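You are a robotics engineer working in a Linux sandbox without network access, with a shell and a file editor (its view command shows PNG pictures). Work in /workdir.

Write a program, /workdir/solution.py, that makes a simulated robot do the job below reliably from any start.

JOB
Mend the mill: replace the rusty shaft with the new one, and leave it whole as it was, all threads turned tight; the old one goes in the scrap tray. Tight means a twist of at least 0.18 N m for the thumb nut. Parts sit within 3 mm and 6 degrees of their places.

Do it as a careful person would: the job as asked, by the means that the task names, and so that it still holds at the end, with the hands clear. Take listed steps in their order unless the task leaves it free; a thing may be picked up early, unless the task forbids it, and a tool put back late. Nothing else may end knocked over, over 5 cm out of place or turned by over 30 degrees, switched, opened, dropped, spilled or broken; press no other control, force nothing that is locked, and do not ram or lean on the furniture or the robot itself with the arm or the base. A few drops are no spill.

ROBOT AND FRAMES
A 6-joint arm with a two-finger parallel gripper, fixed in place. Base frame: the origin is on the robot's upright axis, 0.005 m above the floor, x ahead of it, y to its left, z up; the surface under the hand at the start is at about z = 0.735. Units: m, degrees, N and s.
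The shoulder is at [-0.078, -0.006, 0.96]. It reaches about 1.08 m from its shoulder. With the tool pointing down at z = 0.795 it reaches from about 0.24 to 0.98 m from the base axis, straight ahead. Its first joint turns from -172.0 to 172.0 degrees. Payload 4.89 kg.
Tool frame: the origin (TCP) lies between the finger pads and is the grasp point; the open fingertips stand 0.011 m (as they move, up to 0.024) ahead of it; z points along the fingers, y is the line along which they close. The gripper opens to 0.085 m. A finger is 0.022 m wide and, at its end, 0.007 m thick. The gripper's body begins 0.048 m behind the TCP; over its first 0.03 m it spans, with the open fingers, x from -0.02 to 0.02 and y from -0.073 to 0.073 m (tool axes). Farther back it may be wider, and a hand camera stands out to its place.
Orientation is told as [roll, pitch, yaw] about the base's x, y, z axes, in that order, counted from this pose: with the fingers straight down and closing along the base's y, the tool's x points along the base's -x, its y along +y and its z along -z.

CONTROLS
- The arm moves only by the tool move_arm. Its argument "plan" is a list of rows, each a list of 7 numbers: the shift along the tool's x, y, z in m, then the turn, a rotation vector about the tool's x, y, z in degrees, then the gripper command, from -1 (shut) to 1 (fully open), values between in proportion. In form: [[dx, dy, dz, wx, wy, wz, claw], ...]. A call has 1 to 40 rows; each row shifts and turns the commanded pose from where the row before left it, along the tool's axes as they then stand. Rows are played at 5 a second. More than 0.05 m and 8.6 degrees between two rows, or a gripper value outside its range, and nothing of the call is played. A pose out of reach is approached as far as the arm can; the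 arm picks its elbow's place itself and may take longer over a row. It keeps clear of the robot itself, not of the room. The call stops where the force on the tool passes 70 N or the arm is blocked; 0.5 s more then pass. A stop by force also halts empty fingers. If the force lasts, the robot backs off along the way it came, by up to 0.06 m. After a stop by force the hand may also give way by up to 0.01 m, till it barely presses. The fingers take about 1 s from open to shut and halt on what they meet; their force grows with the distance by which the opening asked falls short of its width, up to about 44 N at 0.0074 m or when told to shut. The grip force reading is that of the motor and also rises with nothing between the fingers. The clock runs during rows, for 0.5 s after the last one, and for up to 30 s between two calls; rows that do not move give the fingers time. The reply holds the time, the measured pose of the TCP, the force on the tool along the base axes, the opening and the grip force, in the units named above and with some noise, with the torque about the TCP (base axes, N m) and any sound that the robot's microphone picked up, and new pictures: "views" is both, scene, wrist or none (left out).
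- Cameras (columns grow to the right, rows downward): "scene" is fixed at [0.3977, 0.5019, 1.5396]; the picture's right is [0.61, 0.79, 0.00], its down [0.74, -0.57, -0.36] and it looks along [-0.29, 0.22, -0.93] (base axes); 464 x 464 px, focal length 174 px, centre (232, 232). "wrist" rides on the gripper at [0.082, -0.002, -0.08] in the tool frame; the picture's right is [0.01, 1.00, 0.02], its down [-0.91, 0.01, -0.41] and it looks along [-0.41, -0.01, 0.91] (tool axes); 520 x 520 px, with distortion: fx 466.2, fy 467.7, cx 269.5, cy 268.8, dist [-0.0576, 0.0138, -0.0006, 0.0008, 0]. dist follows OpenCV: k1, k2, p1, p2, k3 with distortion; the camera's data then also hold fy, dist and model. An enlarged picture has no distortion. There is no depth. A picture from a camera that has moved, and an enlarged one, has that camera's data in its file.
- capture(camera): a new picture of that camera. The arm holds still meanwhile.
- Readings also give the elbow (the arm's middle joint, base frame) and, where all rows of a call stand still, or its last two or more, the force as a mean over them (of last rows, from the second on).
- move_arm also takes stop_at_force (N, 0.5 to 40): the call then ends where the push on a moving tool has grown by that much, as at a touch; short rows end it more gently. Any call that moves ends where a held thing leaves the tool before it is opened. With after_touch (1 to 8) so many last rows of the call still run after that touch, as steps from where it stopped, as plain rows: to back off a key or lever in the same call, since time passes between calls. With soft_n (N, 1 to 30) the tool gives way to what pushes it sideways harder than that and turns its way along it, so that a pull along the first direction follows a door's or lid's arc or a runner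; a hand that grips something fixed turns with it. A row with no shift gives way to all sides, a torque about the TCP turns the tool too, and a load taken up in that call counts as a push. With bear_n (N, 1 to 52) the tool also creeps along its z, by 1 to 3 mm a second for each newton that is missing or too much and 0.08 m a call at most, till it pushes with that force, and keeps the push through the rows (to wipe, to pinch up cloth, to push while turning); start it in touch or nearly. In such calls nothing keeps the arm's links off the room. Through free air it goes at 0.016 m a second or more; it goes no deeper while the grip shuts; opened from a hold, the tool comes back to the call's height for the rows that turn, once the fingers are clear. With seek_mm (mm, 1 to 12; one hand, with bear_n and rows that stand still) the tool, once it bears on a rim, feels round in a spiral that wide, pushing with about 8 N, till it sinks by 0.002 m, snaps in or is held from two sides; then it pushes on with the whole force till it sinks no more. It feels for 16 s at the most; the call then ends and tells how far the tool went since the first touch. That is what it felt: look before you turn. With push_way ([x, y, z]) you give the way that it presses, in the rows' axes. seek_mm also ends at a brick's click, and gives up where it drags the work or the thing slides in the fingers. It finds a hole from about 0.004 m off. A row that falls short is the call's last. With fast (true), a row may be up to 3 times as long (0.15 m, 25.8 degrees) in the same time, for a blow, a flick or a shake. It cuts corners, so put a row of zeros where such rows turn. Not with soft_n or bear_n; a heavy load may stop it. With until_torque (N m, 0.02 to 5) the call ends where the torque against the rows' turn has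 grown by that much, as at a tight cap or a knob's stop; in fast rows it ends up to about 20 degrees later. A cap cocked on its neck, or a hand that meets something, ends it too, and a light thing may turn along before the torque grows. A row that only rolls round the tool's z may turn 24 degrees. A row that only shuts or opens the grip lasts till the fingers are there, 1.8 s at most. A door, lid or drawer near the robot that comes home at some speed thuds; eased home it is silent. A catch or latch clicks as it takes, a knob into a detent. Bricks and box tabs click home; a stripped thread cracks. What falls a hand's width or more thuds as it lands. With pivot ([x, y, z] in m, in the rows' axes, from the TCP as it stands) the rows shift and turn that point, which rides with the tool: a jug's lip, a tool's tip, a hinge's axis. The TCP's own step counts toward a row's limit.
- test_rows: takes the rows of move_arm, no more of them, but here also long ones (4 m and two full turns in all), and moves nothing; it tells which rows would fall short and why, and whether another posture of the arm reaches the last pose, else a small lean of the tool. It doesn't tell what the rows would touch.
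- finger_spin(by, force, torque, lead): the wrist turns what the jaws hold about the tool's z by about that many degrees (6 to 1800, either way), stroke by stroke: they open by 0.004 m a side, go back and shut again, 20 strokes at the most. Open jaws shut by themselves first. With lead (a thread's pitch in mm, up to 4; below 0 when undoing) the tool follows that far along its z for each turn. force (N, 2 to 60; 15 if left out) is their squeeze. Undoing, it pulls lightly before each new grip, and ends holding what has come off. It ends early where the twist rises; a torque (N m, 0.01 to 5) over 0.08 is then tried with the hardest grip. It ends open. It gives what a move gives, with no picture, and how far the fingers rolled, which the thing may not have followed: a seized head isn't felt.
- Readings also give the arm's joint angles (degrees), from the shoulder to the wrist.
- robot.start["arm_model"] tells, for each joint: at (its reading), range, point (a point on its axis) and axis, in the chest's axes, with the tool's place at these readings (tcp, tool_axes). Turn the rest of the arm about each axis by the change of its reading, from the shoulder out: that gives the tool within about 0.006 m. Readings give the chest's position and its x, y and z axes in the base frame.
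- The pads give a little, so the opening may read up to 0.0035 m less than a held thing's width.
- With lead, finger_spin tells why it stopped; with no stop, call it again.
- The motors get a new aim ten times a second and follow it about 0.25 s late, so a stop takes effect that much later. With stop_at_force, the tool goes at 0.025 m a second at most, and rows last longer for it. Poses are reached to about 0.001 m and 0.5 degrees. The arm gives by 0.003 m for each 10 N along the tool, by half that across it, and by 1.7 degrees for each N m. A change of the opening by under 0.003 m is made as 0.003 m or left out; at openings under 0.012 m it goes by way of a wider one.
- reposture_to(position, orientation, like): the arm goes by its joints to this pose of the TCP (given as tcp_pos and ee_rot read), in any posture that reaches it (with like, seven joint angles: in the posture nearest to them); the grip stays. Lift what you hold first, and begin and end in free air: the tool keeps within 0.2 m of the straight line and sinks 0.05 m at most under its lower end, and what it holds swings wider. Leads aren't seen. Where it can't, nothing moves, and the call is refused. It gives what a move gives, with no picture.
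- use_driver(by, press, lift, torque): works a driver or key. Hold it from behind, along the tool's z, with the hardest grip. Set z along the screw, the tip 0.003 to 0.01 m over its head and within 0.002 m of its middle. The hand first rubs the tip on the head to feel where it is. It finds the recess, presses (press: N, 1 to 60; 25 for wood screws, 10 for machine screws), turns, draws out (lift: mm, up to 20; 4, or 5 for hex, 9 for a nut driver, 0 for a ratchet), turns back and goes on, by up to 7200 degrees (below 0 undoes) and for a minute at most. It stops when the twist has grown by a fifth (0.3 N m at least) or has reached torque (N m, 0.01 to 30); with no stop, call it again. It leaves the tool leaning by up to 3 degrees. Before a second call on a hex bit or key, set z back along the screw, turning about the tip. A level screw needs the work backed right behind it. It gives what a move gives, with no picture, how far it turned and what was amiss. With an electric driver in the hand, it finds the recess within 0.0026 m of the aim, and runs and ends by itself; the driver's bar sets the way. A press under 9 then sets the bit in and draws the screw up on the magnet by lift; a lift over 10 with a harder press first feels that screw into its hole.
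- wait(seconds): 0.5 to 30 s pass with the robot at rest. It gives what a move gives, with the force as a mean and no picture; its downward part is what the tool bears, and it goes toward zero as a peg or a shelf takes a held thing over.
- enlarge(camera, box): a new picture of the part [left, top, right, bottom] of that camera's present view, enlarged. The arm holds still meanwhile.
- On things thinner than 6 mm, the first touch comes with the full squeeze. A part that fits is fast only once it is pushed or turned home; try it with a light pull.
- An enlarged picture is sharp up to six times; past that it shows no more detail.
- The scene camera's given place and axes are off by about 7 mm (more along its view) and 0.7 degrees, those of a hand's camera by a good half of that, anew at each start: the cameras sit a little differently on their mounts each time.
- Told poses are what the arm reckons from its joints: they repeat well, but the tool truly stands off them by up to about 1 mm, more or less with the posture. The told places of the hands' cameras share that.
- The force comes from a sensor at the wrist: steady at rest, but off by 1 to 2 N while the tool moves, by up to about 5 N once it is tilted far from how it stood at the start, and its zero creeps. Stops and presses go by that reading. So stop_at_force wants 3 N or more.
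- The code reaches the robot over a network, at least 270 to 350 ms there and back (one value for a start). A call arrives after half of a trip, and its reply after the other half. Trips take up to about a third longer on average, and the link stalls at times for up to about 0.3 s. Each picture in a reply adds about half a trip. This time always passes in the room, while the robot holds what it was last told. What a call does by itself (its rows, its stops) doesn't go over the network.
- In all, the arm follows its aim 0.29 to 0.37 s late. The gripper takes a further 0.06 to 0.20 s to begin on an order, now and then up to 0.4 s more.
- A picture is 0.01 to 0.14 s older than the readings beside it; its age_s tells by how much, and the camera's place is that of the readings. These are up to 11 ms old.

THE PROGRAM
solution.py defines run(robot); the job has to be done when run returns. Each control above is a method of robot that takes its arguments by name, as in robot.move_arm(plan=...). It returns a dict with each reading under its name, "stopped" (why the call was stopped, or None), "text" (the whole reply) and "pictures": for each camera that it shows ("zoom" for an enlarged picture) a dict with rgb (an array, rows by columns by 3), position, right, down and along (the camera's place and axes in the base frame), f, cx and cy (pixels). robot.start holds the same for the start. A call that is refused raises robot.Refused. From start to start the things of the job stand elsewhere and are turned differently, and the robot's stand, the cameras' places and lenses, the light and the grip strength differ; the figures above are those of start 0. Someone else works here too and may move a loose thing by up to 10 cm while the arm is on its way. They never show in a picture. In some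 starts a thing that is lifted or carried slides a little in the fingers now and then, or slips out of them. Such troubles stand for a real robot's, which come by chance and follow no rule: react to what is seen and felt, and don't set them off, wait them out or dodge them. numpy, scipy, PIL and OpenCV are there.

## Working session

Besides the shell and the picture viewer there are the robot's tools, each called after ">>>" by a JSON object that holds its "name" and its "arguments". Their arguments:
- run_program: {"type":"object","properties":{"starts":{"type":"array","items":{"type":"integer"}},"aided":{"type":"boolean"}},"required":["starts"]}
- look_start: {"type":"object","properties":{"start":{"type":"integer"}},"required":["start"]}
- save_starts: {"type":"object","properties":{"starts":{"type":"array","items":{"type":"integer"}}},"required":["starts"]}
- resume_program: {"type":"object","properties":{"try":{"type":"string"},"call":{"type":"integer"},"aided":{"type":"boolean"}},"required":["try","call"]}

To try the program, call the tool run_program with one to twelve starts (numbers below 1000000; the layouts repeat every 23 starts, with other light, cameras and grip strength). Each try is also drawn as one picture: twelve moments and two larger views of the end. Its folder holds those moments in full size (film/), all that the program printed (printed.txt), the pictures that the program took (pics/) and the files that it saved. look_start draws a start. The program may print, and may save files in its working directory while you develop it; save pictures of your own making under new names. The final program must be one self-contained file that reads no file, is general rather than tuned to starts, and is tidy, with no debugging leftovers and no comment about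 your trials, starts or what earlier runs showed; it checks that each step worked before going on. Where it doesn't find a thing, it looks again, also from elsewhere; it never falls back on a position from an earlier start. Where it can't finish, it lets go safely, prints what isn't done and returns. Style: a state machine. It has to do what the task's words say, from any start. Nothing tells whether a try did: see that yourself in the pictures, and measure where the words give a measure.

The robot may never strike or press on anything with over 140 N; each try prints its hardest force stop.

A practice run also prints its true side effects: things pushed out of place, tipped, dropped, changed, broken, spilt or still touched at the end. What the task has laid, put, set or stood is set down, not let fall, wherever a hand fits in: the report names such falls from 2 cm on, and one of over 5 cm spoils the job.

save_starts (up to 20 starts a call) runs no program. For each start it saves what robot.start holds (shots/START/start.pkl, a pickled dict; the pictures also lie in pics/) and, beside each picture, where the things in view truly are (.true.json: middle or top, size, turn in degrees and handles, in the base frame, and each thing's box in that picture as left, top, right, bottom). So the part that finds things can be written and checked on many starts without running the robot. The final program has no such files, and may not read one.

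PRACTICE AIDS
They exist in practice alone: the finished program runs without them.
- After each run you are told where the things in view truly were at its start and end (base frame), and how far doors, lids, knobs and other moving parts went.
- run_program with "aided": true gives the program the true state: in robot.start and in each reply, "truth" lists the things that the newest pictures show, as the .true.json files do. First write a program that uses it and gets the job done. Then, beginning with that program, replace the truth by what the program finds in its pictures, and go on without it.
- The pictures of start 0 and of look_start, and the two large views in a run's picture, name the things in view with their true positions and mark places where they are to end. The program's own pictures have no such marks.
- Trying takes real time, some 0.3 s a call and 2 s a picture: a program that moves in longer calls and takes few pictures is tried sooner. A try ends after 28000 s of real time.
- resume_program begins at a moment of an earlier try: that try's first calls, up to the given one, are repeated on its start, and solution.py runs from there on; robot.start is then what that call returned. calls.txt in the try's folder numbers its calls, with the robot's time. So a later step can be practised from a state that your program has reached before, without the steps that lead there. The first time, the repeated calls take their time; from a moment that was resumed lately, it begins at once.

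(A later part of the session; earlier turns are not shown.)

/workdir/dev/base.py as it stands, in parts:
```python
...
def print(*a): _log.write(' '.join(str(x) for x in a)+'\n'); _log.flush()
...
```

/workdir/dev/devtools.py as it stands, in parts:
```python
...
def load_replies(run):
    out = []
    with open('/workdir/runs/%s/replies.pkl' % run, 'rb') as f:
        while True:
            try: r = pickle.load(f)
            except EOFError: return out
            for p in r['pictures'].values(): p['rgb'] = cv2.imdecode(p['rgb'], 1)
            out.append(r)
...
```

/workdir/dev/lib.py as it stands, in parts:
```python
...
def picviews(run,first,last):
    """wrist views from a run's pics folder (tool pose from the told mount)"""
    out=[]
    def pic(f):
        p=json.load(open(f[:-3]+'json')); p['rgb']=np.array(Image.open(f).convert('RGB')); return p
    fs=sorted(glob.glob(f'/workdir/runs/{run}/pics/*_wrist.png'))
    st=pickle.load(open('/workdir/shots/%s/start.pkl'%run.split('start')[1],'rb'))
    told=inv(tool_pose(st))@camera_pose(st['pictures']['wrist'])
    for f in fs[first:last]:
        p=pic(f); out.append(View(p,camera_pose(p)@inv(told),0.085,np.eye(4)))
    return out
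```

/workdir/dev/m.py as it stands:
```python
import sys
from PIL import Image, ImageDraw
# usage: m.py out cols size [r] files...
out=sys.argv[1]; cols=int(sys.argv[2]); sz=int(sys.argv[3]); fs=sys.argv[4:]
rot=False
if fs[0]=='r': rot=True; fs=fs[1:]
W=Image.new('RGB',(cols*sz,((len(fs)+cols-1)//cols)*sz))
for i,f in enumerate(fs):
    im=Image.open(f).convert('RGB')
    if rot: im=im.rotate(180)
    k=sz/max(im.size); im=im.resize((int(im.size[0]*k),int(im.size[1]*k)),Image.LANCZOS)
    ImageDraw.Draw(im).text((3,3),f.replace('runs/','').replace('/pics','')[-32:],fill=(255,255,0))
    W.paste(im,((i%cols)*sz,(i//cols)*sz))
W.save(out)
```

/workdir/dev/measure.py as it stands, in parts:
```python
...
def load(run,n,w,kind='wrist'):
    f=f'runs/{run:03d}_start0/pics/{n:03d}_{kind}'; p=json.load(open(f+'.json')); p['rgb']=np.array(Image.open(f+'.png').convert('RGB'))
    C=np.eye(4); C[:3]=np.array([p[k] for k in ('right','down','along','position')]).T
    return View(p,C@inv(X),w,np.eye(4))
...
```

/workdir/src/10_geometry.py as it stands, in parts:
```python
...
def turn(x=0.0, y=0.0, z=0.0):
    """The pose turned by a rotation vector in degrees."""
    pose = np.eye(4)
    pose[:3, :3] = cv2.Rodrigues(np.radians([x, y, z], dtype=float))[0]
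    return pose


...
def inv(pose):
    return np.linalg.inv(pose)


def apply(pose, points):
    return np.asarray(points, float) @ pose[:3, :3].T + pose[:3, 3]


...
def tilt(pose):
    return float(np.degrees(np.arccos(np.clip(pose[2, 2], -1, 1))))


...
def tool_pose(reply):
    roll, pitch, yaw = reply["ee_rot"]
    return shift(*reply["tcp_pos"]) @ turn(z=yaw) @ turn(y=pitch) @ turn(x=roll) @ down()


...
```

>>> {"name": "run_program", "arguments": {"starts": [0,1,4,12,13,17], "aided": true}}

```text
start 0: the program ran to its end; ended at 1165 s after 357 calls; force stops 0; side effects: none; picture: runs/016_start0/film.png
truly, at the start (base frame, m): new shaft middle [0.465, 0.733, 0.794], turned -84.0 degrees; ring burr middle [0.242, 0.732, 0.82], turned -38.0 degrees; brass hopper middle [0.242, 0.732, 0.848], turned -38.0 degrees; bridge bar middle [0.242, 0.732, 0.876], turned -38.0 degrees; mill crank middle [0.273, 0.708, 0.92], turned -38.0 degrees; thumb nut middle [0.198, 0.766, 0.887], turned 176.0 degrees; rusty shaft middle [0.242, 0.732, 0.856], turned -38.0 degrees; scrap tray top [0.47, 0.51, 0.738], turned -23.0 degrees
truly, at the end (base frame, m): new shaft middle [0.242, 0.732, 0.856], turned -39.0 degrees; ring burr middle [0.242, 0.732, 0.82], turned -52.0 degrees; brass hopper middle [0.242, 0.732, 0.848], turned -176.0 degrees; bridge bar middle [0.242, 0.732, 0.875], turned -39.0 degrees; spacer collar middle [0.243, 0.732, 0.89], turned -58.0 degrees; mill crank middle [0.272, 0.708, 0.92], turned -39.0 degrees; thumb nut middle [0.198, 0.766, 0.887], turned 41.0 degrees; thumb nut middle [0.286, 0.698, 0.887], turned -1.0 degrees; rusty shaft middle [0.468, 0.508, 0.751], turned -113.0 degrees; scrap tray top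 [0.47, 0.51, 0.738], turned -23.0 degrees; wooden block middle [0.41, 0.674, 0.769], turned -33.0 degrees

start 1: the program ran to its end; ended at 857 s after 255 calls; force stops 0; side effects: none; picture: runs/016_start1/film.png
truly, at the start (base frame, m): new shaft middle [0.766, 0.22, 0.793], turned 170.0 degrees; ring burr middle [0.688, 0.238, 0.821], turned -94.0 degrees; brass hopper middle [0.688, 0.238, 0.849], turned -94.0 degrees; bridge bar middle [0.688, 0.237, 0.877], turned -94.0 degrees; spacer collar middle [0.688, 0.237, 0.892], turned -94.0 degrees; mill crank middle [0.685, 0.198, 0.923], turned -94.0 degrees; thumb nut middle [0.692, 0.295, 0.89], turned -84.0 degrees; thumb nut middle [0.684, 0.181, 0.89], turned -125.0 degrees; rusty shaft middle [0.688, 0.237, 0.857], turned -94.0 degrees; scrap tray top [0.617, -0.073, 0.736], turned -77.0 degrees
truly, at the end (base frame, m): new shaft middle [0.688, 0.238, 0.857], turned 166.0 degrees; ring burr middle [0.688, 0.237, 0.821], turned -138.0 degrees; brass hopper middle [0.689, 0.238, 0.849], turned 144.0 degrees; bridge bar middle [0.689, 0.237, 0.877], turned -94.0 degrees; mill crank middle [0.538, 0.207, 0.755], turned -94.0 degrees; thumb nut middle [0.692, 0.295, 0.89], turned 100.0 degrees; thumb nut middle [0.637, 0.136, 0.74], turned 72.0 degrees; rusty shaft middle [0.618, -0.073, 0.749], turned -167.0 degrees; scrap tray top [0.617, -0.073, 0.736], turned -77.0 degrees; grounds box middle [0.674, 0.239, 0.768], turned -94.0 degrees; wooden block middle [0.752, 0.05, 0.748], turned -112.0 degrees; scrap tray middle [0.617, -0.073, 0.75], turned -77.0 degrees
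seat: the part left the fingers
Not done.

start 4: the program ran to its end; ended at 412 s after 131 calls; force stops 0; side effects: none; picture: runs/016_start4/film.png
truly, at the start (base frame, m): new shaft middle [0.442, 0.497, 0.805], turned 130.0 degrees; brass hopper middle [0.451, 0.616, 0.859], turned -49.0 degrees; bridge bar middle [0.451, 0.616, 0.886], turned -49.0 degrees; mill crank middle [0.476, 0.587, 0.93], turned -49.0 degrees; thumb nut middle [0.415, 0.658, 0.897], turned -49.0 degrees; scrap tray top [0.612, 0.347, 0.75], turned -31.0 degrees; scrap tray middle [0.612, 0.347, 0.764], turned -31.0 degrees; wooden block middle [0.681, 0.476, 0.761], turned -26.0 degrees
truly, at the end (base frame, m): new shaft middle [0.442, 0.497, 0.805], turned 130.0 degrees; ring burr middle [0.451, 0.615, 0.832], turned -49.0 degrees; brass hopper middle [0.451, 0.616, 0.859], turned -49.0 degrees; bridge bar middle [0.406, 0.346, 0.751], turned -50.0 degrees; spacer collar middle [0.316, 0.436, 0.756], turned -71.0 degrees; mill crank middle [0.361, 0.482, 0.769], turned -49.0 degrees; thumb nut middle [0.272, 0.497, 0.754], turned 69.0 degrees; thumb nut middle [0.302, 0.571, 0.754], turned -118.0 degrees; rusty shaft middle [0.451, 0.616, 0.867], turned -49.0 degrees; scrap tray top [0.612, 0.347, 0.75], turned -31.0 degrees; grounds box middle [0.441, 0.607, 0.781], turned -49.0 degrees; wooden block middle [0.681, 0.476, 0.761], turned -26.0 degrees; leaflet middle [0.496, 0.937, 0.875], turned -60.0 degrees; scrap tray middle [0.612, 0.347, 0.764], turned -31.0 degrees
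lift: the part left the fingers
Not done.

start 12: the program ran to its end; ended at 1159 s after 366 calls; force stops 0; side effects: none; picture: runs/016_start12/film.png
truly, at the start (base frame, m): new shaft middle [0.66, 0.736, 0.798], turned 156.0 degrees; ring burr middle [0.541, 0.692, 0.825], turned -51.0 degrees; brass hopper middle [0.541, 0.692, 0.853], turned -51.0 degrees; bridge bar middle [0.541, 0.692, 0.882], turned -51.0 degrees; spacer collar middle [0.541, 0.692, 0.897], turned -51.0 degrees; mill crank middle [0.566, 0.661, 0.928], turned -51.0 degrees; thumb nut middle [0.577, 0.648, 0.894], turned -53.0 degrees; rusty shaft middle [0.541, 0.692, 0.862], turned -51.0 degrees; scrap tray top [0.739, 0.405, 0.741], turned -43.0 degrees
truly, at the end (base frame, m): new shaft middle [0.541, 0.692, 0.862], turned 129.0 degrees; ring burr middle [0.541, 0.693, 0.825], turned -51.0 degrees; brass hopper middle [0.541, 0.693, 0.853], turned -172.0 degrees; bridge bar middle [0.542, 0.693, 0.882], turned -51.0 degrees; spacer collar middle [0.542, 0.692, 0.896], turned -75.0 degrees; mill crank middle [0.566, 0.662, 0.928], turned -51.0 degrees; thumb nut middle [0.505, 0.737, 0.893], turned 150.0 degrees; thumb nut middle [0.577, 0.648, 0.893], turned 98.0 degrees; rusty shaft middle [0.739, 0.404, 0.754], turned -132.0 degrees; scrap tray top [0.739, 0.405, 0.741], turned -43.0 degrees; grounds box middle [0.53, 0.684, 0.772], turned -51.0 degrees; wooden block middle [0.744, 0.628, 0.772], turned 71.0 degrees

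start 13: the program ran to its end; ended at 1249 s after 390 calls; force stops 0; side effects: none; picture: runs/016_start13/film.png
truly, at the start (base frame, m): new shaft middle [0.367, 0.702, 0.8], turned 6.0 degrees; brass hopper middle [0.309, 0.636, 0.852], turned -44.0 degrees; bridge bar middle [0.309, 0.636, 0.879], turned -44.0 degrees; mill crank middle [0.335, 0.61, 0.921], turned -44.0 degrees; thumb nut middle [0.271, 0.673, 0.89], turned 103.0 degrees; scrap tray top [0.517, 0.392, 0.747], turned -34.0 degrees; scrap tray middle [0.517, 0.392, 0.76], turned -34.0 degrees
truly, at the end (base frame, m): new shaft middle [0.309, 0.636, 0.86], turned 46.0 degrees; ring burr middle [0.309, 0.636, 0.826], turned -88.0 degrees; brass hopper middle [0.309, 0.636, 0.852], turned -136.0 degrees; bridge bar middle [0.309, 0.636, 0.879], turned -44.0 degrees; spacer collar middle [0.309, 0.636, 0.892], turned -66.0 degrees; mill crank middle [0.336, 0.61, 0.922], turned -44.0 degrees; thumb nut middle [0.271, 0.673, 0.889], turned 67.0 degrees; thumb nut middle [0.347, 0.599, 0.889], turned -163.0 degrees; rusty shaft middle [0.519, 0.392, 0.759], turned -123.0 degrees; scrap tray top [0.517, 0.392, 0.747], turned -34.0 degrees; grounds box middle [0.3, 0.626, 0.777], turned -44.0 degrees; wooden block middle [0.464, 0.565, 0.758], turned -31.0 degrees; leaflet middle [0.386, 0.968, 0.868], turned -49.0 degrees; scrap tray middle [0.517, 0.392, 0.76], turned -34.0 degrees

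start 17: the program ran to its end; ended at 1314 s after 391 calls; force stops 0; side effects: none; picture: runs/016_start17/film.png
truly, at the start (base frame, m): new shaft middle [0.664, 0.62, 0.804], turned 113.0 degrees; ring burr middle [0.424, 0.711, 0.83], turned -48.0 degrees; brass hopper middle [0.423, 0.711, 0.856], turned -48.0 degrees; bridge bar middle [0.423, 0.711, 0.883], turned -48.0 degrees; spacer collar middle [0.423, 0.711, 0.897], turned -48.0 degrees; mill crank middle [0.448, 0.684, 0.926], turned -48.0 degrees; thumb nut middle [0.388, 0.751, 0.893], turned -48.0 degrees; thumb nut middle [0.459, 0.671, 0.895], turned 153.0 degrees; rusty shaft middle [0.423, 0.711, 0.864], turned -48.0 degrees; scrap tray top [0.629, 0.426, 0.751], turned -32.0 degrees; scrap tray middle [0.629, 0.426, 0.766], turned -32.0 degrees; wooden block middle [0.547, 0.618, 0.762], turned -58.0 degrees
truly, at the end (base frame, m): new shaft middle [0.424, 0.711, 0.864], turned 110.0 degrees; ring burr middle [0.423, 0.712, 0.83], turned -79.0 degrees; brass hopper middle [0.423, 0.711, 0.856], turned -138.0 degrees; bridge bar middle [0.424, 0.711, 0.883], turned -48.0 degrees; spacer collar middle [0.348, 0.652, 0.757], turned -46.0 degrees; mill crank middle [0.349, 0.576, 0.769], turned -48.0 degrees; thumb nut middle [0.388, 0.751, 0.893], turned -26.0 degrees; thumb nut middle [0.459, 0.671, 0.893], turned -118.0 degrees; rusty shaft middle [0.629, 0.425, 0.764], turned -122.0 degrees; scrap tray top [0.629, 0.426, 0.751], turned -32.0 degrees; grounds box middle [0.414, 0.702, 0.78], turned -48.0 degrees; wooden block middle [0.547, 0.618, 0.762], turned -58.0 degrees
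seat: the part left the fingers
Not done.
```

```bash
cd /workdir; for s in 1 4 17; do echo == $s; tail -26 runs/016_start$s/log.txt | cut -c1-170; done; grep -h SOUND runs/016_*/log.txt
```

```text
== 1
SCREW left nut t 770.1 call 230
   run False [-0.02, -0.07, 0.01] [-0.5, 3.0, 0.4] 0.9135 from 147
   run False [0.03, 0.07, 0.01] [-2.3, 0.4, 0.7] 0.9123 from 147
   run False [0.0, 0.01, 0.0] [-2.8, 0.5, 0.7] 0.9122 from 147
   run False [0.12, -0.02, 0.01] [-2.9, -0.4, 0.3] 0.9111 from 147
   run False [0.11, -0.13, -0.01] [-1.9, 2.7, 0.4] 0.9104 from 147
   pull 0 8.2 0.23 err -0.2
CHOOSE left nut t 833.8 call 246
LOCATE right nut t 833.8 call 246
GRASP right nut t 833.8 call 246
   plan 0.07 Grasp(point=(0, 0, 3.5), width=24.4, gap=35, yaw=0.0, lean=0.0, depth=0.0) rel yaw -7
   seen 77 [-0.3 0.1 0.0] [0.0 0.0 -0.0]
      T thumb nut true-est(mill axes) [0.0, -1.0, 0.2] yaw 78 4.3 tilt 0 0 [0.733, 0.747]
LIFT right nut t 844.5 call 249
   gripped 0.0243 [-0.0 0.3 0.0]
      T thumb nut true-est(mill axes) [-0.7, -1.0, 0.2] yaw 77 4.3 tilt 0 0 [0.733, 0.747]
   grip 0.85 [-0.0 -0.3 0.0] [-0.5 0.0 -0.0] odds 50 50 w 0.0243
      T thumb nut true-est(mill axes) [-0.9, -0.7, -0.5] yaw 77 4.4 tilt 0 0.5 [0.744, 0.758]
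SEAT right nut t 849.9 call 252
   SOUND heard thud t 853.4
   stop: stopped in row 12: the held thing left the tool; the commanded pose is now the measured on [0.6827, 0.1787, 0.9629] [0.3, -0.5, 0.2]
!! TROUBLE Slipped('the part left the fingers')
RECOVER right nut t 853.4 call 253
      T thumb nut true-est(mill axes) [-37.1, 43.9, -11.5] yaw 72 4.4 tilt 0 0.5 [0.733, 0.747]
GIVE_UP right nut t 855.1 call 254
WITHDRAW right nut t 855.1 call 254
== 4
      T bridge bar true-est(mill axes) [0.6, -0.2, 0.0] yaw -49 -49.1 tilt 0 0 [0.882, 0.891]
   grip 0.78 [-0.2 -0.6 -0.4] [0.0 -0.9 0.4] odds 83 88 w 0.023
      T bridge bar true-est(mill axes) [0.7, 0.2, 0.0] yaw -49 -49.5 tilt 0 0.9 [0.932, 0.94]
PARK bridge bar t 377.4 call 118
   grip 0.84 [-0.1 0.6 0.7] [0.0 0.8 -0.1] odds 113 117 w 0.023
      T bridge bar true-est(mill axes) [0.6, 0.2, 0.3] yaw -49 -49.4 tilt 1 1 [0.835, 0.846]
   grip 0.81 [0.3 -0.1 -0.3] [-0.0 -0.5 -0.2] odds 121 125 w 0.023
      T bridge bar true-est(mill axes) [1.1, 0.4, 0.2] yaw -49 -49.2 tilt 0 0.5 [0.758, 0.767]
   set down at 0.5
   parked 167 [-0.2 0.3 0.0]
      T bridge bar true-est(mill axes) [1.4, -0.2, 0.2] yaw -50 -49.7 tilt 0 0 [0.747, 0.755]
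CHOOSE bridge bar t 392.8 call 124
LOCATE hopper t 392.8 call 124
GRASP hopper t 392.8 call 124
   plan 1.2 Grasp(point=(0, -42.4, 37.8), width=3.7, gap=11.5, yaw=0.0, lean=0.0, depth=0.0) rel yaw -108
   seen 113 [-0.1 -0.6 0.0] [0.0 0.0 0.0]
      T brass hopper true-est(mill axes) [0.7, 0.4, 0.4] yaw -49 -49 tilt 0 0 [0.836, 0.882]
LIFT hopper t 403.6 call 127
   gripped 0.0035 [-0.1 -0.4 0.0]
      T brass hopper true-est(mill axes) [1.2, 0.0, 0.4] yaw -49 -49 tilt 0 0 [0.836, 0.882]
   stop: stopped in row 4: the held thing left the tool; the commanded pose is now the measured one [0.4184, 0.5887, 0.9127] [-0.3, 0.0, -0.6]
!! TROUBLE Slipped('the part left the fingers')
RECOVER hopper t 408.1 call 129
      T brass hopper true-est(mill axes) [0.7, 0.4, 0.4] yaw -49 -49 tilt 0 0 [0.836, 0.882]
GIVE_UP hopper t 409.6 call 130
WITHDRAW hopper t 409.6 call 130
== 17
      T thumb nut true-est(mill axes) [-0.1, -0.2, -1.4] yaw -26 -48.1 tilt 0 0 [0.887, 0.9]
      T bridge bar true-est(mill axes) [0.4, -0.1, -0.7] yaw -48 -48.1 tilt 0 0 [0.878, 0.887]
   spin right nut the twist at the wrist rose to the torque asked for 1 1278
      T thumb nut true-est(mill axes) [0.3, -0.8, -1.4] yaw -118 -48.1 tilt 0 0 [0.887, 0.9]
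      T bridge bar true-est(mill axes) [0.4, -0.1, -0.7] yaw -48 -48.1 tilt 0 0 [0.878, 0.887]
CHOOSE right nut t 1282 call 378
LOCATE collar t 1282 call 378
   square 0.83 [0.2 -0.0 -0.2] -21.55
      T new shaft true-est(mill axes) [0.3, -0.1, -0.6] yaw 110 -69.6 tilt 0 0 [0.808, 0.921]
GRASP collar t 1290 call 382
   plan 0.07 Grasp(point=(0, 0, 5), width=20.9, gap=36, yaw=0.0, lean=0.0, depth=0.0) rel yaw 7
   seen 89 [0.3 -0.1 0.0] [0.0 0.0 -0.0]
      T spacer collar true-est(mill axes) [-0.8, 0.3, -1.3] yaw -48 71.9 tilt 0 0 [0.748, 0.766]
LIFT collar t 1302 call 385
   gripped 0.0196 [0.6 -0.3 0.0]
      T spacer collar true-est(mill axes) [-0.0, 0.1, -1.3] yaw -48 71.9 tilt 0 0 [0.748, 0.766]
   grip 0.86 [-1.5 -0.1 2.1] [0.0 0.6 0.0] odds 67 71 w 0.0196
      T spacer collar true-est(mill axes) [0.8, -1.2, 1.4] yaw -48 71.9 tilt 0 0.6 [0.76, 0.779]
SEAT collar t 1307 call 388
   SOUND heard thud t 1311
   stop: stopped in row 12: the held thing left the tool; the commanded pose is now the measured on [0.3851, 0.6566, 0.9683] [0.1, -0.7, 0.9]
!! TROUBLE Slipped('the part left the fingers')
RECOVER collar t 1311 call 389
      T spacer collar true-est(mill axes) [-60.5, 113.1, -11.6] yaw -46 71.9 tilt 0 0.6 [0.748, 0.766]
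GIVE_UP collar t 1312 call 390
WITHDRAW collar t 1312 call 390
   SOUND heard thud t 853.4
   SOUND heard thud t 1311
```

```bash
cd /workdir && cat > dev/track.py <<'EOF'
# track.py RUN name [from]: how a thing's true pose changes over the run
exec(open('/workdir/dev/lib.py').read())
R=load_replies(sys.argv[1]); last={}
for i,r in enumerate(R):
    for t in r.get('truth') or []:
        if sys.argv[2] in t['name'] and 'centre' in t and i>=int((sys.argv+[0])[3]) and r['pictures']:
            key=(tuple(t['centre']),t['yaw'],t['tilt'])
            if key not in last: print(i,r.get('time_s'),t['name'],*key,'tcp',r.get('tcp_pos'),r.get('gripper_width'))
            last[key]=1
EOF
python3 dev/track.py 016_start1 nut 246; python3 dev/track.py 016_start17 collar 380; python3 dev/track.py 016_start4 hopper 124; python3 - <<'EOF'
exec(open('/workdir/dev/lib.py').read())
R=load_replies('016_start17'); print(R[389]['text']); print(np.array(R[389]['_call'][1]['plan']))
EOF
sed -n '/^SCRAP/,$p' runs/016_start0/log.txt | grep -v 'plan\|CHOOSE\|LOCATE' | sed 's/true-est(mill axes)//' | cut -c1-120
```

```text
247 839.1 thumb nut (0.59, 0.102, 0.74) 78.0 0 tcp [0.5916, 0.1021, 0.8062] 0.0504
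250 846.6 thumb nut (0.59, 0.103, 0.74) 77.0 0 tcp [0.5913, 0.1025, 0.7613] 0.0243
252 849.9 thumb nut (0.59, 0.103, 0.751) 77.0 0 tcp [0.5909, 0.1026, 0.773] 0.0243
253 853.4 thumb nut (0.692, 0.295, 0.89) 100.0 0 tcp [0.6827, 0.1787, 0.9629] 0.0
253 853.4 thumb nut (0.637, 0.136, 0.74) 72.0 0 tcp [0.6827, 0.1787, 0.9629] 0.0
380 None spacer collar (0.303, 0.531, 0.757) -48.0 0 tcp None None
386 1303.8 spacer collar (0.304, 0.53, 0.757) -48.0 0 tcp [0.3035, 0.5294, 0.7777] 0.0196
388 1306.9 spacer collar (0.304, 0.53, 0.77) -48.0 0 tcp [0.3033, 0.5296, 0.7901] 0.0196
389 1310.6 spacer collar (0.348, 0.652, 0.757) -46.0 0 tcp [0.3851, 0.6566, 0.9683] 0.0
124 392.8 brass hopper (0.451, 0.616, 0.859) -49.0 0 tcp [0.4053, 0.3475, 0.8178] 0.0381
128 405.8 brass hopper (0.451, 0.615, 0.859) -49.0 0 tcp [0.4189, 0.5888, 0.8975] 0.0035
time_s: 1310.6
tcp_pos: [0.3851, 0.6566, 0.9683]
ee_rot: [-0.3, -0.4, 51.3]
wrist_force: [0.1, -0.7, 0.9]
torque: [0.07, -0.02, 0.01]
gripper_width: 0.0
grasp_force: 34.1
joint angles: [53.2, 34.4, 0.0, 70.5, 105.3, 90.3, 1.9]
elbow: [0.1979, 0.1972, 1.311]
joints allow a turn about the tool's z of: [170.0, -170.0]
chest position: [-0.0, -0.0003, 0.9601]
chest axes: [[1.0, 0.0, 0.0], [0.0, 1.0, 0.0], [0.0, 0.0, 1.0]]
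heard: thud
stopped in row 12: the held thing left the tool; the commanded pose is now the measured one
[[ 0.    -0.    -0.03  -0.    -0.     0.    -1.   ]
 [ 0.    -0.    -0.03  -0.    -0.     0.    -1.   ]
 [ 0.    -0.    -0.03  -0.    -0.     0.    -1.   ]
 [ 0.    -0.    -0.03  -0.    -0.     0.    -1.   ]
 [ 0.    -0.    -0.03  -0.    -0.     0.    -1.   ]
 [ 0.    -0.    -0.03  -0.    -0.     0.    -1.   ]
 [ 0.     0.     0.     0.     0.     0.    -1.   ]
 [-0.03  -0.007 -0.     0.03  -0.07   4.25  -1.   ]
 [-0.03  -0.005  0.     0.03  -0.08   4.25  -1.   ]
 [-0.03  -0.003  0.     0.04  -0.07   4.25  -1.   ]
 [-0.031 -0.001  0.     0.05  -0.07   4.24  -1.   ]
 [-0.031  0.001  0.     0.05  -0.06   4.25  -1.   ]
 [-0.031  0.002  0.     0.05  -0.07   4.25  -1.   ]
 [-0.031  0.004  0.     0.07  -0.06   4.25  -1.   ]
 [ 0.     0.     0.     0.     0.     0.    -1.   ]
 [ 0.     0.     0.    -0.    -0.    -0.    -1.   ]
 [ 0.     0.     0.005 -0.    -0.    -0.    -1.   ]
 [ 0.     0.     0.     0.     0.     0.    -1.   ]
 [ 0.     0.     0.     0.     0.     0.    -1.   ]]
SCRAP rusty shaft t 430 call 141
   scrap [1.2 0.9 1.5 1.3 1.4 1.1]
   grip 0.82 [-0.5101 0.1484 1.0919] [0.0 0.7 -0.0] odds 69 70 w 0.0115
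      T rusty shaft  [0.7, 0.4, -0.2] yaw -113 158.4 tilt 99 98.3 [0.811, 0.865]
   grip 0.83 [0.5 0.0 -0.4] [0.0 0.1 -0.1] odds 62 69 w 0.0115
      T rusty shaft  [0.7, 0.7, -0.9] yaw -113 156.3 tilt 98 97.8 [0.734, 0.788]
   set down at 3.4
      T rusty shaft  [0.9, 0.5, -2.7] yaw -113 156.3 tilt 98 97.9 [0.724, 0.778]
   confirm new shaft 143 [0.4651 0.7322 0.7346]
GRASP new shaft t 539.4 call 161
   seen 57 [0.0 0.0 0.0] [0.0 0.0 0.0]
      T new shaft  [-0.5, 0.5, 0.4] yaw -84 60 tilt 0 0 [0.735, 0.853]
LIFT new shaft t 550 call 164
   gripped 0.0115 [-0.4 0.3 0.0]
      T new shaft  [-0.1, 0.5, 0.4] yaw -84 60 tilt 0 0 [0.735, 0.853]
   grip 0.69 [-0.3 0.2 3.3] [-0.1 -0.5 0.1] odds 28 26 w 0.0115
      T new shaft  [0.6, -1.4, 2.8] yaw -84 60 tilt 0 0.5 [0.746, 0.864]
SEAT new shaft t 555.2 call 167
   grip 0.76 [-1.1 -0.3 -1.4] [-0.2 1.6 0.1] odds 45 51 w 0.0115
      T new shaft  [0.6, -1.2, 0.9] yaw -92 51.8 tilt 1 1.7 [0.918, 1.037]
   grip 0.76 [0.1 0.1 -0.2] [0.0 -0.1 -0.0] odds 53 52 w 0.0115
      T new shaft  [-0.3, -0.9, 1.5] yaw -92 51.8 tilt 1 0.4 [0.821, 0.94]
   trim [1.2 -0.1 0.8] [0.4 -0.0 -0.0]
   down -0.5
      T new shaft  [-0.1, 0.3, 0.4] yaw -93 -38.3 tilt 0 0 [0.797, 0.915]
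GRASP ring burr t 573.1 call 174
   seen 101 [-0.0 -0.1 0.0] [0.0 0.0 0.0]
      T ring burr  [0.4, 1.0, -0.2] yaw -38 66.7 tilt 0 0 [0.735, 0.758]
   trim [-0.7 -1.1 1.7] [-0.2 -0.3 -0.1]
LIFT ring burr t 584.7 call 178
   gripped 0.0507 [0.4 -0.3 0.0]
      T ring burr  [-0.1, 0.9, -0.2] yaw -38 66.7 tilt 0 0 [0.735, 0.758]
   grip 0.8 [0.5 0.4 -0.7] [-0.1 0.4 0.1] odds 92 87 w 0.0507
      T ring burr  [-0.0, 1.4, -0.1] yaw -38 66.7 tilt 0 0.5 [0.746, 0.77]
SEAT ring burr t 589.9 call 181
   grip 0.8 [0.0 -0.2 -0.0] [0.1 -0.0 -0.1] odds 96 91 w 0.0507
      T ring burr  [-0.2, 2.2, 0.2] yaw -53 51.7 tilt 1 0.2 [0.932, 0.956]
   grip 0.79 [-0.0 0.0 -0.0] [-0.0 0.1 0.0] odds 84 84 w 0.0507
      T ring burr  [-0.0, 1.4, 0.4] yaw -53 51.7 tilt 1 0.2 [0.833, 0.857]
   trim [0.7 0.9 -0.3] [-0.1 -0.1 0.1]
   CAUGHT 4.9
   stop: stopped in row 3: it sank and bears again, or is held from two sides; the commanded pose i [0.238, 0.7257, 0.83
   seek [0.0, -0.0009, -0.0046] 613
   down -0
      T ring burr  [-0.1, 0.3, -0.5] yaw -52 -38.3 tilt 0 0 [0.809, 0.832]
GRASP hopper t 618.5 call 190
   seen 113 [-0.7 -0.0 0.0] [0.0 0.0 -0.0]
      T brass hopper  [0.9, 0.3, 0.3] yaw -39 96.7 tilt 0 0 [0.735, 0.782]
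LIFT hopper t 629.8 call 193
   gripped 0.0053 [0.5 0.7 0.0]
      T brass hopper  [0.4, 0.2, 0.3] yaw -40 96.7 tilt 0 0 [0.735, 0.782]
   grip 0.71 [-0.1 0.0 0.2] [0.2 -0.2 0.1] odds 57 60 w 0.0053
      T brass hopper  [0.7, -0.3, 0.9] yaw -40 96.7 tilt 0 0.5 [0.746, 0.793]
SEAT hopper t 634.8 call 196
   grip 0.69 [0.4 0.1 -0.3] [0.4 0.3 -0.2] odds 42 56 w 0.0053
      T brass hopper  [0.7, -0.0, 0.5] yaw -175 -38.1 tilt 0 0.4 [0.932, 0.98]
   grip 0.76 [-0.0 -0.0 0.0] [0.1 0.0 0.0] odds 57 57 w 0.0053
      T brass hopper  [0.1, -0.0, 0.9] yaw -175 -38.4 tilt 0 0.1 [0.844, 0.891]
   down -0.2
      T brass hopper  [-0.1, 0.3, 0.4] yaw -175 -38.3 tilt 0 0 [0.824, 0.871]
   square 0.79 [0.0 -0.2 -0.1] 36.21
      T new shaft  [-0.1, 0.5, 0.5] yaw -93 -2.1 tilt 0 0 [0.797, 0.915]
GRASP bridge bar t 663.7 call 206
   seen 149 [-0.0 0.3 0.0] [0.0 0.0 0.0]
      T bridge bar  [0.5, 0.2, 0.4] yaw -39 -39.2 tilt 0 0 [0.735, 0.744]
LIFT bridge bar t 675.7 call 209
   gripped 0.0232 [0.3 -0.2 0.0]
      T bridge bar  [0.2, 0.2, 0.4] yaw -39 -38.8 tilt 0 0 [0.735, 0.744]
   grip 0.71 [-0.0 0.1 -0.4] [0.4 -0.7 0.2] odds 97 97 w 0.0232
      T bridge bar  [0.2, 0.2, 0.5] yaw -39 -39 tilt 0 0.8 [0.746, 0.755]
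SEAT bridge bar t 680.7 call 212
   grip 0.79 [0.4 -0.1 -0.2] [-0.2 0.8 -0.0] odds 78 93 w 0.0232
      T bridge bar  [-0.3, -0.1, 0.5] yaw -39 -38.6 tilt 1 0.8 [0.924, 0.935]
   down -2.6
   down 0.1
      T bridge bar  [-0.7, 1.1, 0.7] yaw -39 -38.3 tilt 0 0 [0.871, 0.88]
GRASP left nut t 700.9 call 219
   seen 68 [0.0 0.2 0.0] [0.0 0.0 -0.0]
      T thumb nut  [0.7, 0.6, 1.1] yaw -2 85.1 tilt 0 0 [0.735, 0.748]
LIFT left nut t 711.1 call 222
   gripped 0.0249 [-0.4 0.1 0.0]
      T thumb nut  [0.3, 0.2, 1.1] yaw -2 85.1 tilt 0 0 [0.735, 0.749]
   grip 0.84 [-0.7 -0.1 0.5] [0.8 -1.8 0.0] odds 50 52 w 0.0249
      T thumb nut  [0.5, -0.3, 1.5] yaw -2 85.1 tilt 0 2 [0.747, 0.761]
SEAT left nut t 716.1 call 225
   grip 0.84 [0.1 0.0 0.1] [0.1 0.0 0.0] odds 57 56 w 0.0249
      T thumb nut  [-0.2, -0.8, 1.1] yaw -35 51.6 tilt 2 0.2 [0.908, 0.922]
   down -0.6
SCREW left nut t 725.9 call 228
   run False [0.05, 0.09, 0.04] [0.2, -0.2, 0.1] 0.9105 from 147
   run False [0.02, -0.04, 0.03] [-0.3, -0.1, -0.8] 0.91 from 147
   run False [0.03, 0.04, 0.03] [-0.1, 0.2, -0.2] 0.9092 from 147
   run False [-0.12, 0.05, 0.03] [0.3, 0.8, 0.1] 0.9086 from 147
   run False [0.11, -0.09, 0.03] [-0.6, -0.4, 0.2] 0.9076 from 147
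   pull 0.1 10.5 0.34 err 0.1
GRASP right nut t 787.1 call 244
   seen 62 [-0.1 0.1 0.0] [0.0 0.0 0.0]
      T thumb nut  [0.1, 0.6, 1.1] yaw -39 76.8 tilt 0 0 [0.735, 0.748]
LIFT right nut t 797.6 call 247
   gripped 0.0244 [-0.5 0.1 0.0]
      T thumb nut  [-0.2, 0.2, 1.1] yaw -38 76.8 tilt 0 0 [0.735, 0.749]
   grip 0.81 [-0.7723 0.0473 0.7069] [1.1 -1.7 0.0] odds 54 56 w 0.0244
      T thumb nut  [0.9, -0.5, 1.4] yaw -38 76.8 tilt 0 2 [0.746, 0.76]
SEAT right nut t 802.5 call 250
   grip 0.81 [0.0 -0.1 0.2] [-0.2 -0.2 -0.0] odds 56 49 w 0.0244
      T thumb nut  [-0.3, -0.7, 1.5] yaw -63 51.8 tilt 2 0.2 [0.908, 0.922]
   down -0.6
SCREW right nut t 812.7 call 253
   run False [0.05, -0.13, 0.03] [2.4, 4.2, -0.1] 0.9121 from 156
   run False [0.14, -0.13, 0.03] [2.3, 3.8, -0.1] 0.9111 from 156
   run False [0.05, 0.1, 0.02] [3.5, 4.6, 0.1] 0.91 from 156
   run False [0.04, -0.23, 0.03] [-0.1, 1.6, 0.4] 0.9091 from 156
   run False [0.04, -0.16, 0.03] [-0.7, 0.8, -0.2] 0.9089 from 156
   pull 0 10.5 0.11 err 0.2
TIGHTEN right nut t 875.1 call 269
   gap left nut 0.45
      T thumb nut  [0.1, -0.1, 0.0] yaw -24 -38.3 tilt 0 0 [0.881, 0.894]
   gap right nut 0.72
      T thumb nut  [-0.0, 1.0, -0.3] yaw -32 -38.3 tilt 0 0 [0.881, 0.894]
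   snug right nut False 182 [-0.05, -0.04, 0.04] [-0.5, 0.3, 0.1]
      T thumb nut  [-0.1, 0.9, 0.5] yaw 147 -38.3 tilt 0 0 [0.88, 0.894]
      T bridge bar  [-0.7, 1.1, 0.7] yaw -39 -38.3 tilt 0 0 [0.871, 0.88]
   snug left nut False 140 [-0.07, -0.03, 0.04] [-0.2, 0.3, 0.0]
      T thumb nut  [-0.1, -0.2, 0.5] yaw -164 -38.3 tilt 0 0 [0.88, 0.894]
      T bridge bar  [-0.7, 1.1, 0.7] yaw -39 -38.3 tilt 0 0 [0.871, 0.88]
   snug right nut False 140 [0.02, 0.07, 0.04] [0.3, 0.1, 0.4]
      T thumb nut  [-0.1, 0.9, 0.5] yaw 7 -38.3 tilt 0 0 [0.88, 0.893]
      T bridge bar  [-0.1, 0.3, 0.7] yaw -39 -38.3 tilt 0 0 [0.871, 0.88]
   stop: stopped in row 6: the torque grew by the amount asked; the commanded pose is now the measu [0.199, 0.7663, 0.90
   snug left nut True 123 [-0.02, 0.02, -0.08] [-0.5, -0.9, 0.8]
      T thumb nut  [-0.1, -0.2, 0.5] yaw 73 -38.3 tilt 0 0 [0.88, 0.894]
      T bridge bar  [-0.1, 0.3, -0.3] yaw -39 -38.3 tilt 0 0 [0.871, 0.88]
   spin right nut the twist at the wrist rose to the torque asked for 8 963.4
      T thumb nut  [-0.1, 0.9, 0.5] yaw -1 -38.3 tilt 0 0 [0.88, 0.893]
      T bridge bar  [-0.1, 0.3, -0.3] yaw -39 -38.3 tilt 0 0 [0.871, 0.88]
   spin left nut the twist at the wrist rose to the torque asked for 38 988
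      T thumb nut  [-0.1, -0.2, 0.5] yaw 45 -38.3 tilt 0 0 [0.88, 0.893]
      T bridge bar  [-0.1, 0.3, -0.3] yaw -39 -38.3 tilt 0 0 [0.871, 0.88]
   spin right nut the twist at the wrist rose to the torque asked for 16 1011
      T thumb nut  [-0.1, 0.9, 0.5] yaw -1 -38.3 tilt 0 0 [0.88, 0.893]
      T bridge bar  [-0.1, 0.3, -0.3] yaw -39 -38.3 tilt 0 0 [0.871, 0.88]
   spin left nut the twist at the wrist rose to the torque asked for 8 1033
      T thumb nut  [-0.1, -0.2, 0.5] yaw 41 -38.3 tilt 0 0 [0.88, 0.893]
      T bridge bar  [-0.1, 0.3, -0.3] yaw -39 -38.3 tilt 0 0 [0.871, 0.88]
   spin right nut the twist at the wrist rose to the torque asked for 0 1056
      T thumb nut  [-0.1, 0.9, 0.5] yaw -1 -38.3 tilt 0 0 [0.88, 0.893]
      T bridge bar  [-0.1, 0.3, -0.3] yaw -39 -38.3 tilt 0 0 [0.871, 0.88]
   square 0.77 [0.1 -0.3 -0.2] 35.3
      T new shaft  [-0.2, 0.6, 0.6] yaw -93 -3 tilt 0 0 [0.797, 0.915]
GRASP collar t 1068 call 326
   seen 89 [0.4 -0.2 0.0] [0.0 0.0 0.0]
      T spacer collar  [-0.5, 0.3, 0.6] yaw -38 81.7 tilt 0 0 [0.735, 0.754]
LIFT collar t 1079 call 329
   gripped 0.0204 [-0.7 -0.0 0.0]
      T spacer collar  [0.0, 0.8, 0.6] yaw -38 81.7 tilt 0 0 [0.735, 0.754]
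   grip 0.85 [-1.3 -0.2 1.2] [-0.1 0.8 0.0] odds 66 66 w 0.0204
      T spacer collar  [0.3, -0.4, 0.8] yaw -38 81.7 tilt 0 0.8 [0.747, 0.766]
SEAT collar t 1084 call 332
   grip 0.82 [-0.1 0.1 0.2] [-0.1 0.0 -0.0] odds 61 61 w 0.0204
      T spacer collar  [-0.3, -1.2, 1.2] yaw -68 51.7 tilt 1 0.2 [0.926, 0.946]
   CAUGHT 18.1
   seek [0.0008, 0.0027, -0.0003] 1114
   down -2
      T spacer collar  [-0.7, 1.1, 0.0] yaw -58 -38.3 tilt 0 0 [0.88, 0.899]
   square 0.88 [-0.5 0.7 -0.5] 45.01
      T new shaft  [-0.2, 0.5, 0.9] yaw -84 6.7 tilt 0 0 [0.797, 0.915]
GRASP crank t 1128 call 343
   seen 89 [-0.1 0.1 0.0] [0.0 0.0 0.0]
      T mill crank  [0.1, 0.1, 1.4] yaw -38 -38 tilt 0 0 [0.735, 0.779]
   trim [1.7 1.7 -3.3] [-0.1 0.4 0.2]
LIFT crank t 1141 call 347
   gripped 0.0216 [-0.2 -0.6 0.0]
      T mill crank  [-0.1, 0.5, 1.4] yaw -38 -37.8 tilt 0 0 [0.735, 0.779]
   grip 0.86 [-0.3 0.1 -0.1] [-0.2 -0.5 0.2] odds 64 67 w 0.0216
      T mill crank  [0.2, 0.4, 1.4] yaw -38 -38 tilt 0 0.6 [0.747, 0.791]
SEAT crank t 1147 call 350
   grip 0.86 [0.2 -0.2 -0.1] [-0.3 0.0 0.2] odds 84 85 w 0.0216
      T mill crank  [0.2, 0.3, 1.2] yaw -83 -83.4 tilt 0 0.4 [0.926, 0.97]
   down -0.7
   crank turned [-0.01, -0.01, 0.0] [-0.6, -0.1, 0.1]
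      T mill crank  [1.5, 0.1, -0.9] yaw -39 -38.3 tilt 2 0 [0.897, 0.944]
INSPECT crank t 1163 call 356
WITHDRAW crank t 1163 call 356
```

```bash
cd /workdir && cat > dev/slides.py <<'EOF'
# slides.py RUN...: true slides of held things (tool frame) and moves of resting things
exec(open('/workdir/dev/lib.py').read())
def replies(run):
    with open('/workdir/runs/%s/replies.pkl'%run,'rb') as f:
        while True:
            try: yield pickle.load(f)
            except EOFError: return
if __name__=='__main__':
  for run in [g.split('/')[-1] for a in sys.argv[1:] for g in sorted(glob.glob('/workdir/runs/'+a))]:
    print('==',run); held=None; rest={}
    for i,r in enumerate(replies(run)):
        if 'tcp_pos' not in r: continue
        if r.get('heard'): print('  heard',r['heard'],i,r['time_s'])
        if 'left the tool' in (r['stopped'] or ''): print('  LEFT',i,r['time_s'],held and (held[0],'since %.1f s'%(r['time_s']-held[3])),r['tcp_pos'])
        if r['grasp_force']<10 or r['gripper_width']<.001:
            if held: rest.pop(held[0],None)
            held=None
        if not r['pictures']: continue
        P=tool_pose(r); T=[t for t in r.get('truth') or [] if 'centre' in t]
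        if r['grasp_force']>10 and T and r['gripper_width']>.001:
            tip=apply(P,[0,0,.015]); w=r['gripper_width']
            c=[t for t in T if t['name']==held[0]] if held else [t for t in T if 'hopper' in t['name']] if w<.007 else [t for t in T if 'shaft' in t['name']] if w<.013 else [t for t in T if 'shaft' not in t['name'] and 'hopper' not in t['name']]
            def mid(t): return np.array(t['centre'])-('crank' in t['name'])*(apply(turn(z=t['yaw']),[.038,0,.015]))
            if c:
                t=min(c,key=lambda t:np.linalg.norm(mid(t)-tip)); p=apply(inv(P),t['centre'])*1000
                tl=t['tilt']-(0 if not held else tilt(P@held[4]))
                if held and (np.linalg.norm(p-held[1])>2.2 or abs(tl-held[2])>3.5): print('  slide',i,r['time_s'],t['name'],(p-held[1]).round(1),'tilt',round(tl),'since %.1f s'%(r['time_s']-held[3]))
                held=(t['name'],p,tl,held[3] if held else r['time_s'],held[4] if held else inv(P))
        for t in T:
            if held and t['name']==held[0] or 'nut' in t['name']: continue
            if t['name'] in rest and np.linalg.norm(np.subtract(t['centre'],rest[t['name']][0]))>.004: print('  moved',rest[t['name']][1],'-',i,r['time_s'],t['name'],rest[t['name']][0],t['centre'],t['tilt'])
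            rest[t['name']]=t['centre'],i
EOF
python3 dev/slides.py '016*'; grep -h -B1 -A3 CAUGHT runs/016*/log.txt | cut -c1-110; grep -h trim runs/016*/log.txt | wc -l
```

```text
== 016_start0
  slide 16 65.5 mill crank [-0.2 -0.9 -0.3] tilt -2 since 10.0 s
== 016_start1
  slide 17 72.5 mill crank [ 0.5 -0.1 -0.2] tilt -2 since 8.0 s
  slide 59 198.6 thumb nut [-5.5  0.  -0.8] tilt 1 since 10.3 s
  slide 117 370.2 brass hopper [ 0.1 -0.7  3.9] tilt 1 since 3.5 s
  heard thud 253 853.4
  LEFT 253 853.4 ('thumb nut', 'since 6.8 s') [0.6827, 0.1787, 0.9629]
== 016_start12
== 016_start13
  slide 19 82.1 mill crank [-0.3 -0.1 -0.5] tilt -2 since 8.2 s
== 016_start17
  slide 19 81.6 mill crank [-0.2  0.1  0.6] tilt -2 since 7.7 s
  heard thud 389 1310.6
  LEFT 389 1310.6 ('spacer collar', 'since 6.8 s') [0.3851, 0.6566, 0.9683]
== 016_start4
  slide 17 72.5 mill crank [-0.5  0.   0.4] tilt -2 since 8.0 s
  LEFT 129 408.1 ('brass hopper', 'since 2.3 s') [0.4184, 0.5887, 0.9127]
   trim [0.7 0.9 -0.3] [-0.1 -0.1 0.1]
   CAUGHT 4.9
   stop: stopped in row 3: it sank and bears again, or is held from two sides; the commanded pose i [0.238, 0.
   seek [0.0, -0.0009, -0.0046] 613
   down -0
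--
      T spacer collar true-est(mill axes) [-0.3, -1.2, 1.2] yaw -68 51.7 tilt 1 0.2 [0.926, 0.946]
   CAUGHT 18.1
   seek [0.0008, 0.0027, -0.0003] 1114
   down -2
      T spacer collar true-est(mill axes) [-0.7, 1.1, 0.0] yaw -58 -38.3 tilt 0 0 [0.88, 0.899]
--
   trim [-1.0 -0.8 -0.5] [-0.2 -0.0 0.3]
   CAUGHT 9.4
   stop: stopped in row 3: it sank and bears again, or is held from two sides; the commanded pose i [0.6887, 0
   seek [0.0063, 0.001, -0.0109] 606.2
   down -1.7
--
      T ring burr true-est(mill axes) [-0.3, 0.4, -1.9] yaw -139 -3.9 tilt 1 0.1 [0.832, 0.857]
   CAUGHT 5.3
   stop: stopped in row 3: it sank and bears again, or is held from two sides; the commanded pose i [0.6817, 0
   seek [-0.0007, -0.0009, -0.0046] 651.8
   down 0.7
--
      T spacer collar true-est(mill axes) [1.4, -1.3, 1.8] yaw -66 39.5 tilt 1 0.6 [0.934, 0.955]
   CAUGHT 16.2
   stop: stopped in row 3: it sank and bears again, or is held from two sides; the commanded pose i [0.544, 0.
   seek [0.0028, 0.0017, -0.0006] 1111
   down -2.6
--
      T ring burr true-est(mill axes) [-0.1, 1.9, -0.3] yaw -89 46.1 tilt 1 0.2 [0.838, 0.861]
   CAUGHT 4.8
   stop: stopped in row 3: it sank and bears again, or is held from two sides; the commanded pose i [0.3043, 0
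   seek [0.0003, -0.0009, -0.0043] 681.5
   down 0.4
--
   trim [0.4 0.4 -1.1] [0.0 -0.2 -0.0]
   CAUGHT 8.5
   stop: stopped in row 3: it sank and bears again, or is held from two sides; the commanded pose i [0.3461, 0
   seek [-0.0002, -0.0001, -0.0001] 891
   down 0.1
--
      T ring burr true-est(mill axes) [-0.2, 1.4, -0.9] yaw -78 41.8 tilt 0 0.2 [0.843, 0.865]
   CAUGHT 3.1
   stop: stopped in row 3: it sank and bears again, or is held from two sides; the commanded pose i [0.4167, 0
   seek [-0.0015, 0.0002, -0.004] 658.5
   down -0.9
33
```

```bash
cd /workdir && sed -n '/^GRASP new shaft/,/^GRASP ring/p' runs/016_start1/log.txt | sed 's/true-est(mill axes)//' | cut -c1-120;  sed -n '/^LIFT right nut t 1/,/^CHOOSE/p' runs/016_start1/log.txt | sed 's/true-est(mill axes)//' | cut -c1-120; cd runs/016_start0/ov; ls | tr '\n' ' '; cd /workdir; python3 dev/m.py /tmp/m.png 4 400 $(ls runs/016_start0/ov/*grip* | awk 'NR>24' | sed -n '3p;5p;6p;9p;11p;13p;17p;19p')
```

```text
GRASP new shaft t 568.2 call 163
   plan 0.35 Grasp(point=(0, 0, 94), width=11.5, gap=28, yaw=0.0, lean=25, depth=12) rel yaw -17
   seen 40 [-0.1 -0.2 0.0] [0.0 0.0 0.0]
      T new shaft  [0.4, -0.9, -1.0] yaw 170 0 tilt 0 0 [0.733, 0.854]
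LIFT new shaft t 580.1 call 166
   gripped 0.0117 [0.2 0.0 0.0]
      T new shaft  [-0.6, -1.2, -1.0] yaw 170 0 tilt 0 0 [0.733, 0.854]
   grip 0.81 [-0.2 0.4 0.2] [0.2 -2.3 -0.1] odds 10 0 w 0.0117
      T new shaft  [-0.1, -2.9, -0.7] yaw 170 -0 tilt 0 2.3 [0.744, 0.866]
SEAT new shaft t 585.7 call 169
   grip 0.79 [0.7 -0.1 2.6] [-0.2 0.9 0.1] odds -5 21 w 0.0117
      T new shaft  [-0.1, -2.6, 2.7] yaw 166 -3.8 tilt 2 0.9 [0.915, 1.038]
   grip 0.81 [-0.5 -0.1 0.3] [0.1 0.5 -0.0] odds 33 35 w 0.0117
      T new shaft  [-0.2, -2.5, 2.5] yaw 166 -3.9 tilt 1 0.4 [0.82, 0.943]
   trim [-1.0 -0.8 -0.5] [-0.2 -0.0 0.3]
   CAUGHT 9.4
   stop: stopped in row 3: it sank and bears again, or is held from two sides; the commanded pose i [0.6887, 0.238, 0.90
   seek [0.0063, 0.001, -0.0109] 606.2
   down -1.7
      T new shaft  [-0.5, -0.9, -0.7] yaw 166 -94 tilt 0 0 [0.797, 0.918]
CHOOSE new shaft t 612 call 178
LOCATE ring burr t 612 call 178
GRASP ring burr t 612 call 178
LIFT right nut t 186.7 call 54
   gripped 0.0252 [1.4 0.1 0.0]
      T thumb nut  [0.2, -2.1, 2.1] yaw 84 4.3 tilt 0 0.2 [0.888, 0.902]
   grip 0.82 [0.7 0.4 -1.4] [-0.0 -1.4 -0.0] odds 48 54 w 0.0252
      T thumb nut  [0.5, -1.5, -0.2] yaw 84 4.3 tilt 0 1.5 [0.911, 0.925]
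PARK right nut t 192 call 57
   grip 0.83 [-0.3 -0.5 -0.0] [0.6 -0.1 0.0] odds 54 60 w 0.0249
      T thumb nut  [-0.1, -1.1, 0.5] yaw 82 4.3 tilt 1 0.6 [0.822, 0.837]
   grip 0.61 [0.5 1.2 1.0] [-0.3 8.6 -0.0] odds -13 -23 w 0.0243
      T thumb nut  [0.1, 5.6, 2.3] yaw 76 4.4 tilt 2 8.4 [0.746, 0.76]
   set down at -1.9
   parked 71 [7.5 -0.6 0.0]
      T thumb nut  [-0.1, -1.3, 0.2] yaw 78 4.3 tilt 0 0 [0.733, 0.747]
CHOOSE right nut t 206.6 call 63
009_seen0.jpg 014_grip0.jpg 015_grip0.jpg 016_grip0.jpg 021_seen0.jpg 026_grip0.jpg 027_grip0.jpg 028_grip0.jpg 033_seen0.jpg 055_grip0.jpg 056_grip0.jpg 057_grip0.jpg 062_seen0.jpg 089_grip0.jpg 090_grip0.jpg 091_grip0.jpg 096_seen0.jpg 102_grip0.jpg 103_grip0.jpg 104_grip0.jpg 109_seen0.jpg 114_grip0.jpg 115_grip0.jpg 116_grip0.jpg 121_seen0.jpg 127_grip0.jpg 128_grip0.jpg 129_grip0.jpg 136_seen0.jpg 141_grip0.jpg 142_grip0.jpg 143_grip0.jpg 162_seen0.jpg 167_grip0.jpg 168_grip0.jpg 169_grip0.jpg 175_seen0.jpg 181_grip0.jpg 182_grip0.jpg 183_grip0.jpg 191_seen0.jpg 196_grip0.jpg 197_grip0.jpg 198_grip0.jpg 206_square0.jpg 206_square1.jpg 207_seen0.jpg 212_grip0.jpg 213_grip0.jpg 220_seen0.jpg 225_grip0.jpg 226_grip0.jpg 245_seen0.jpg 250_grip0.jpg 251_grip0.jpg 271_gap0.jpg 273_gap0.jpg 326_square0.jpg 326_square1.jpg 327_seen0.jpg 332_grip0.jpg 333_grip0.jpg 343_square0.jpg 343_square1.jpg 344_seen0.jpg 350_grip0.jpg 351_grip0.jpg 
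```

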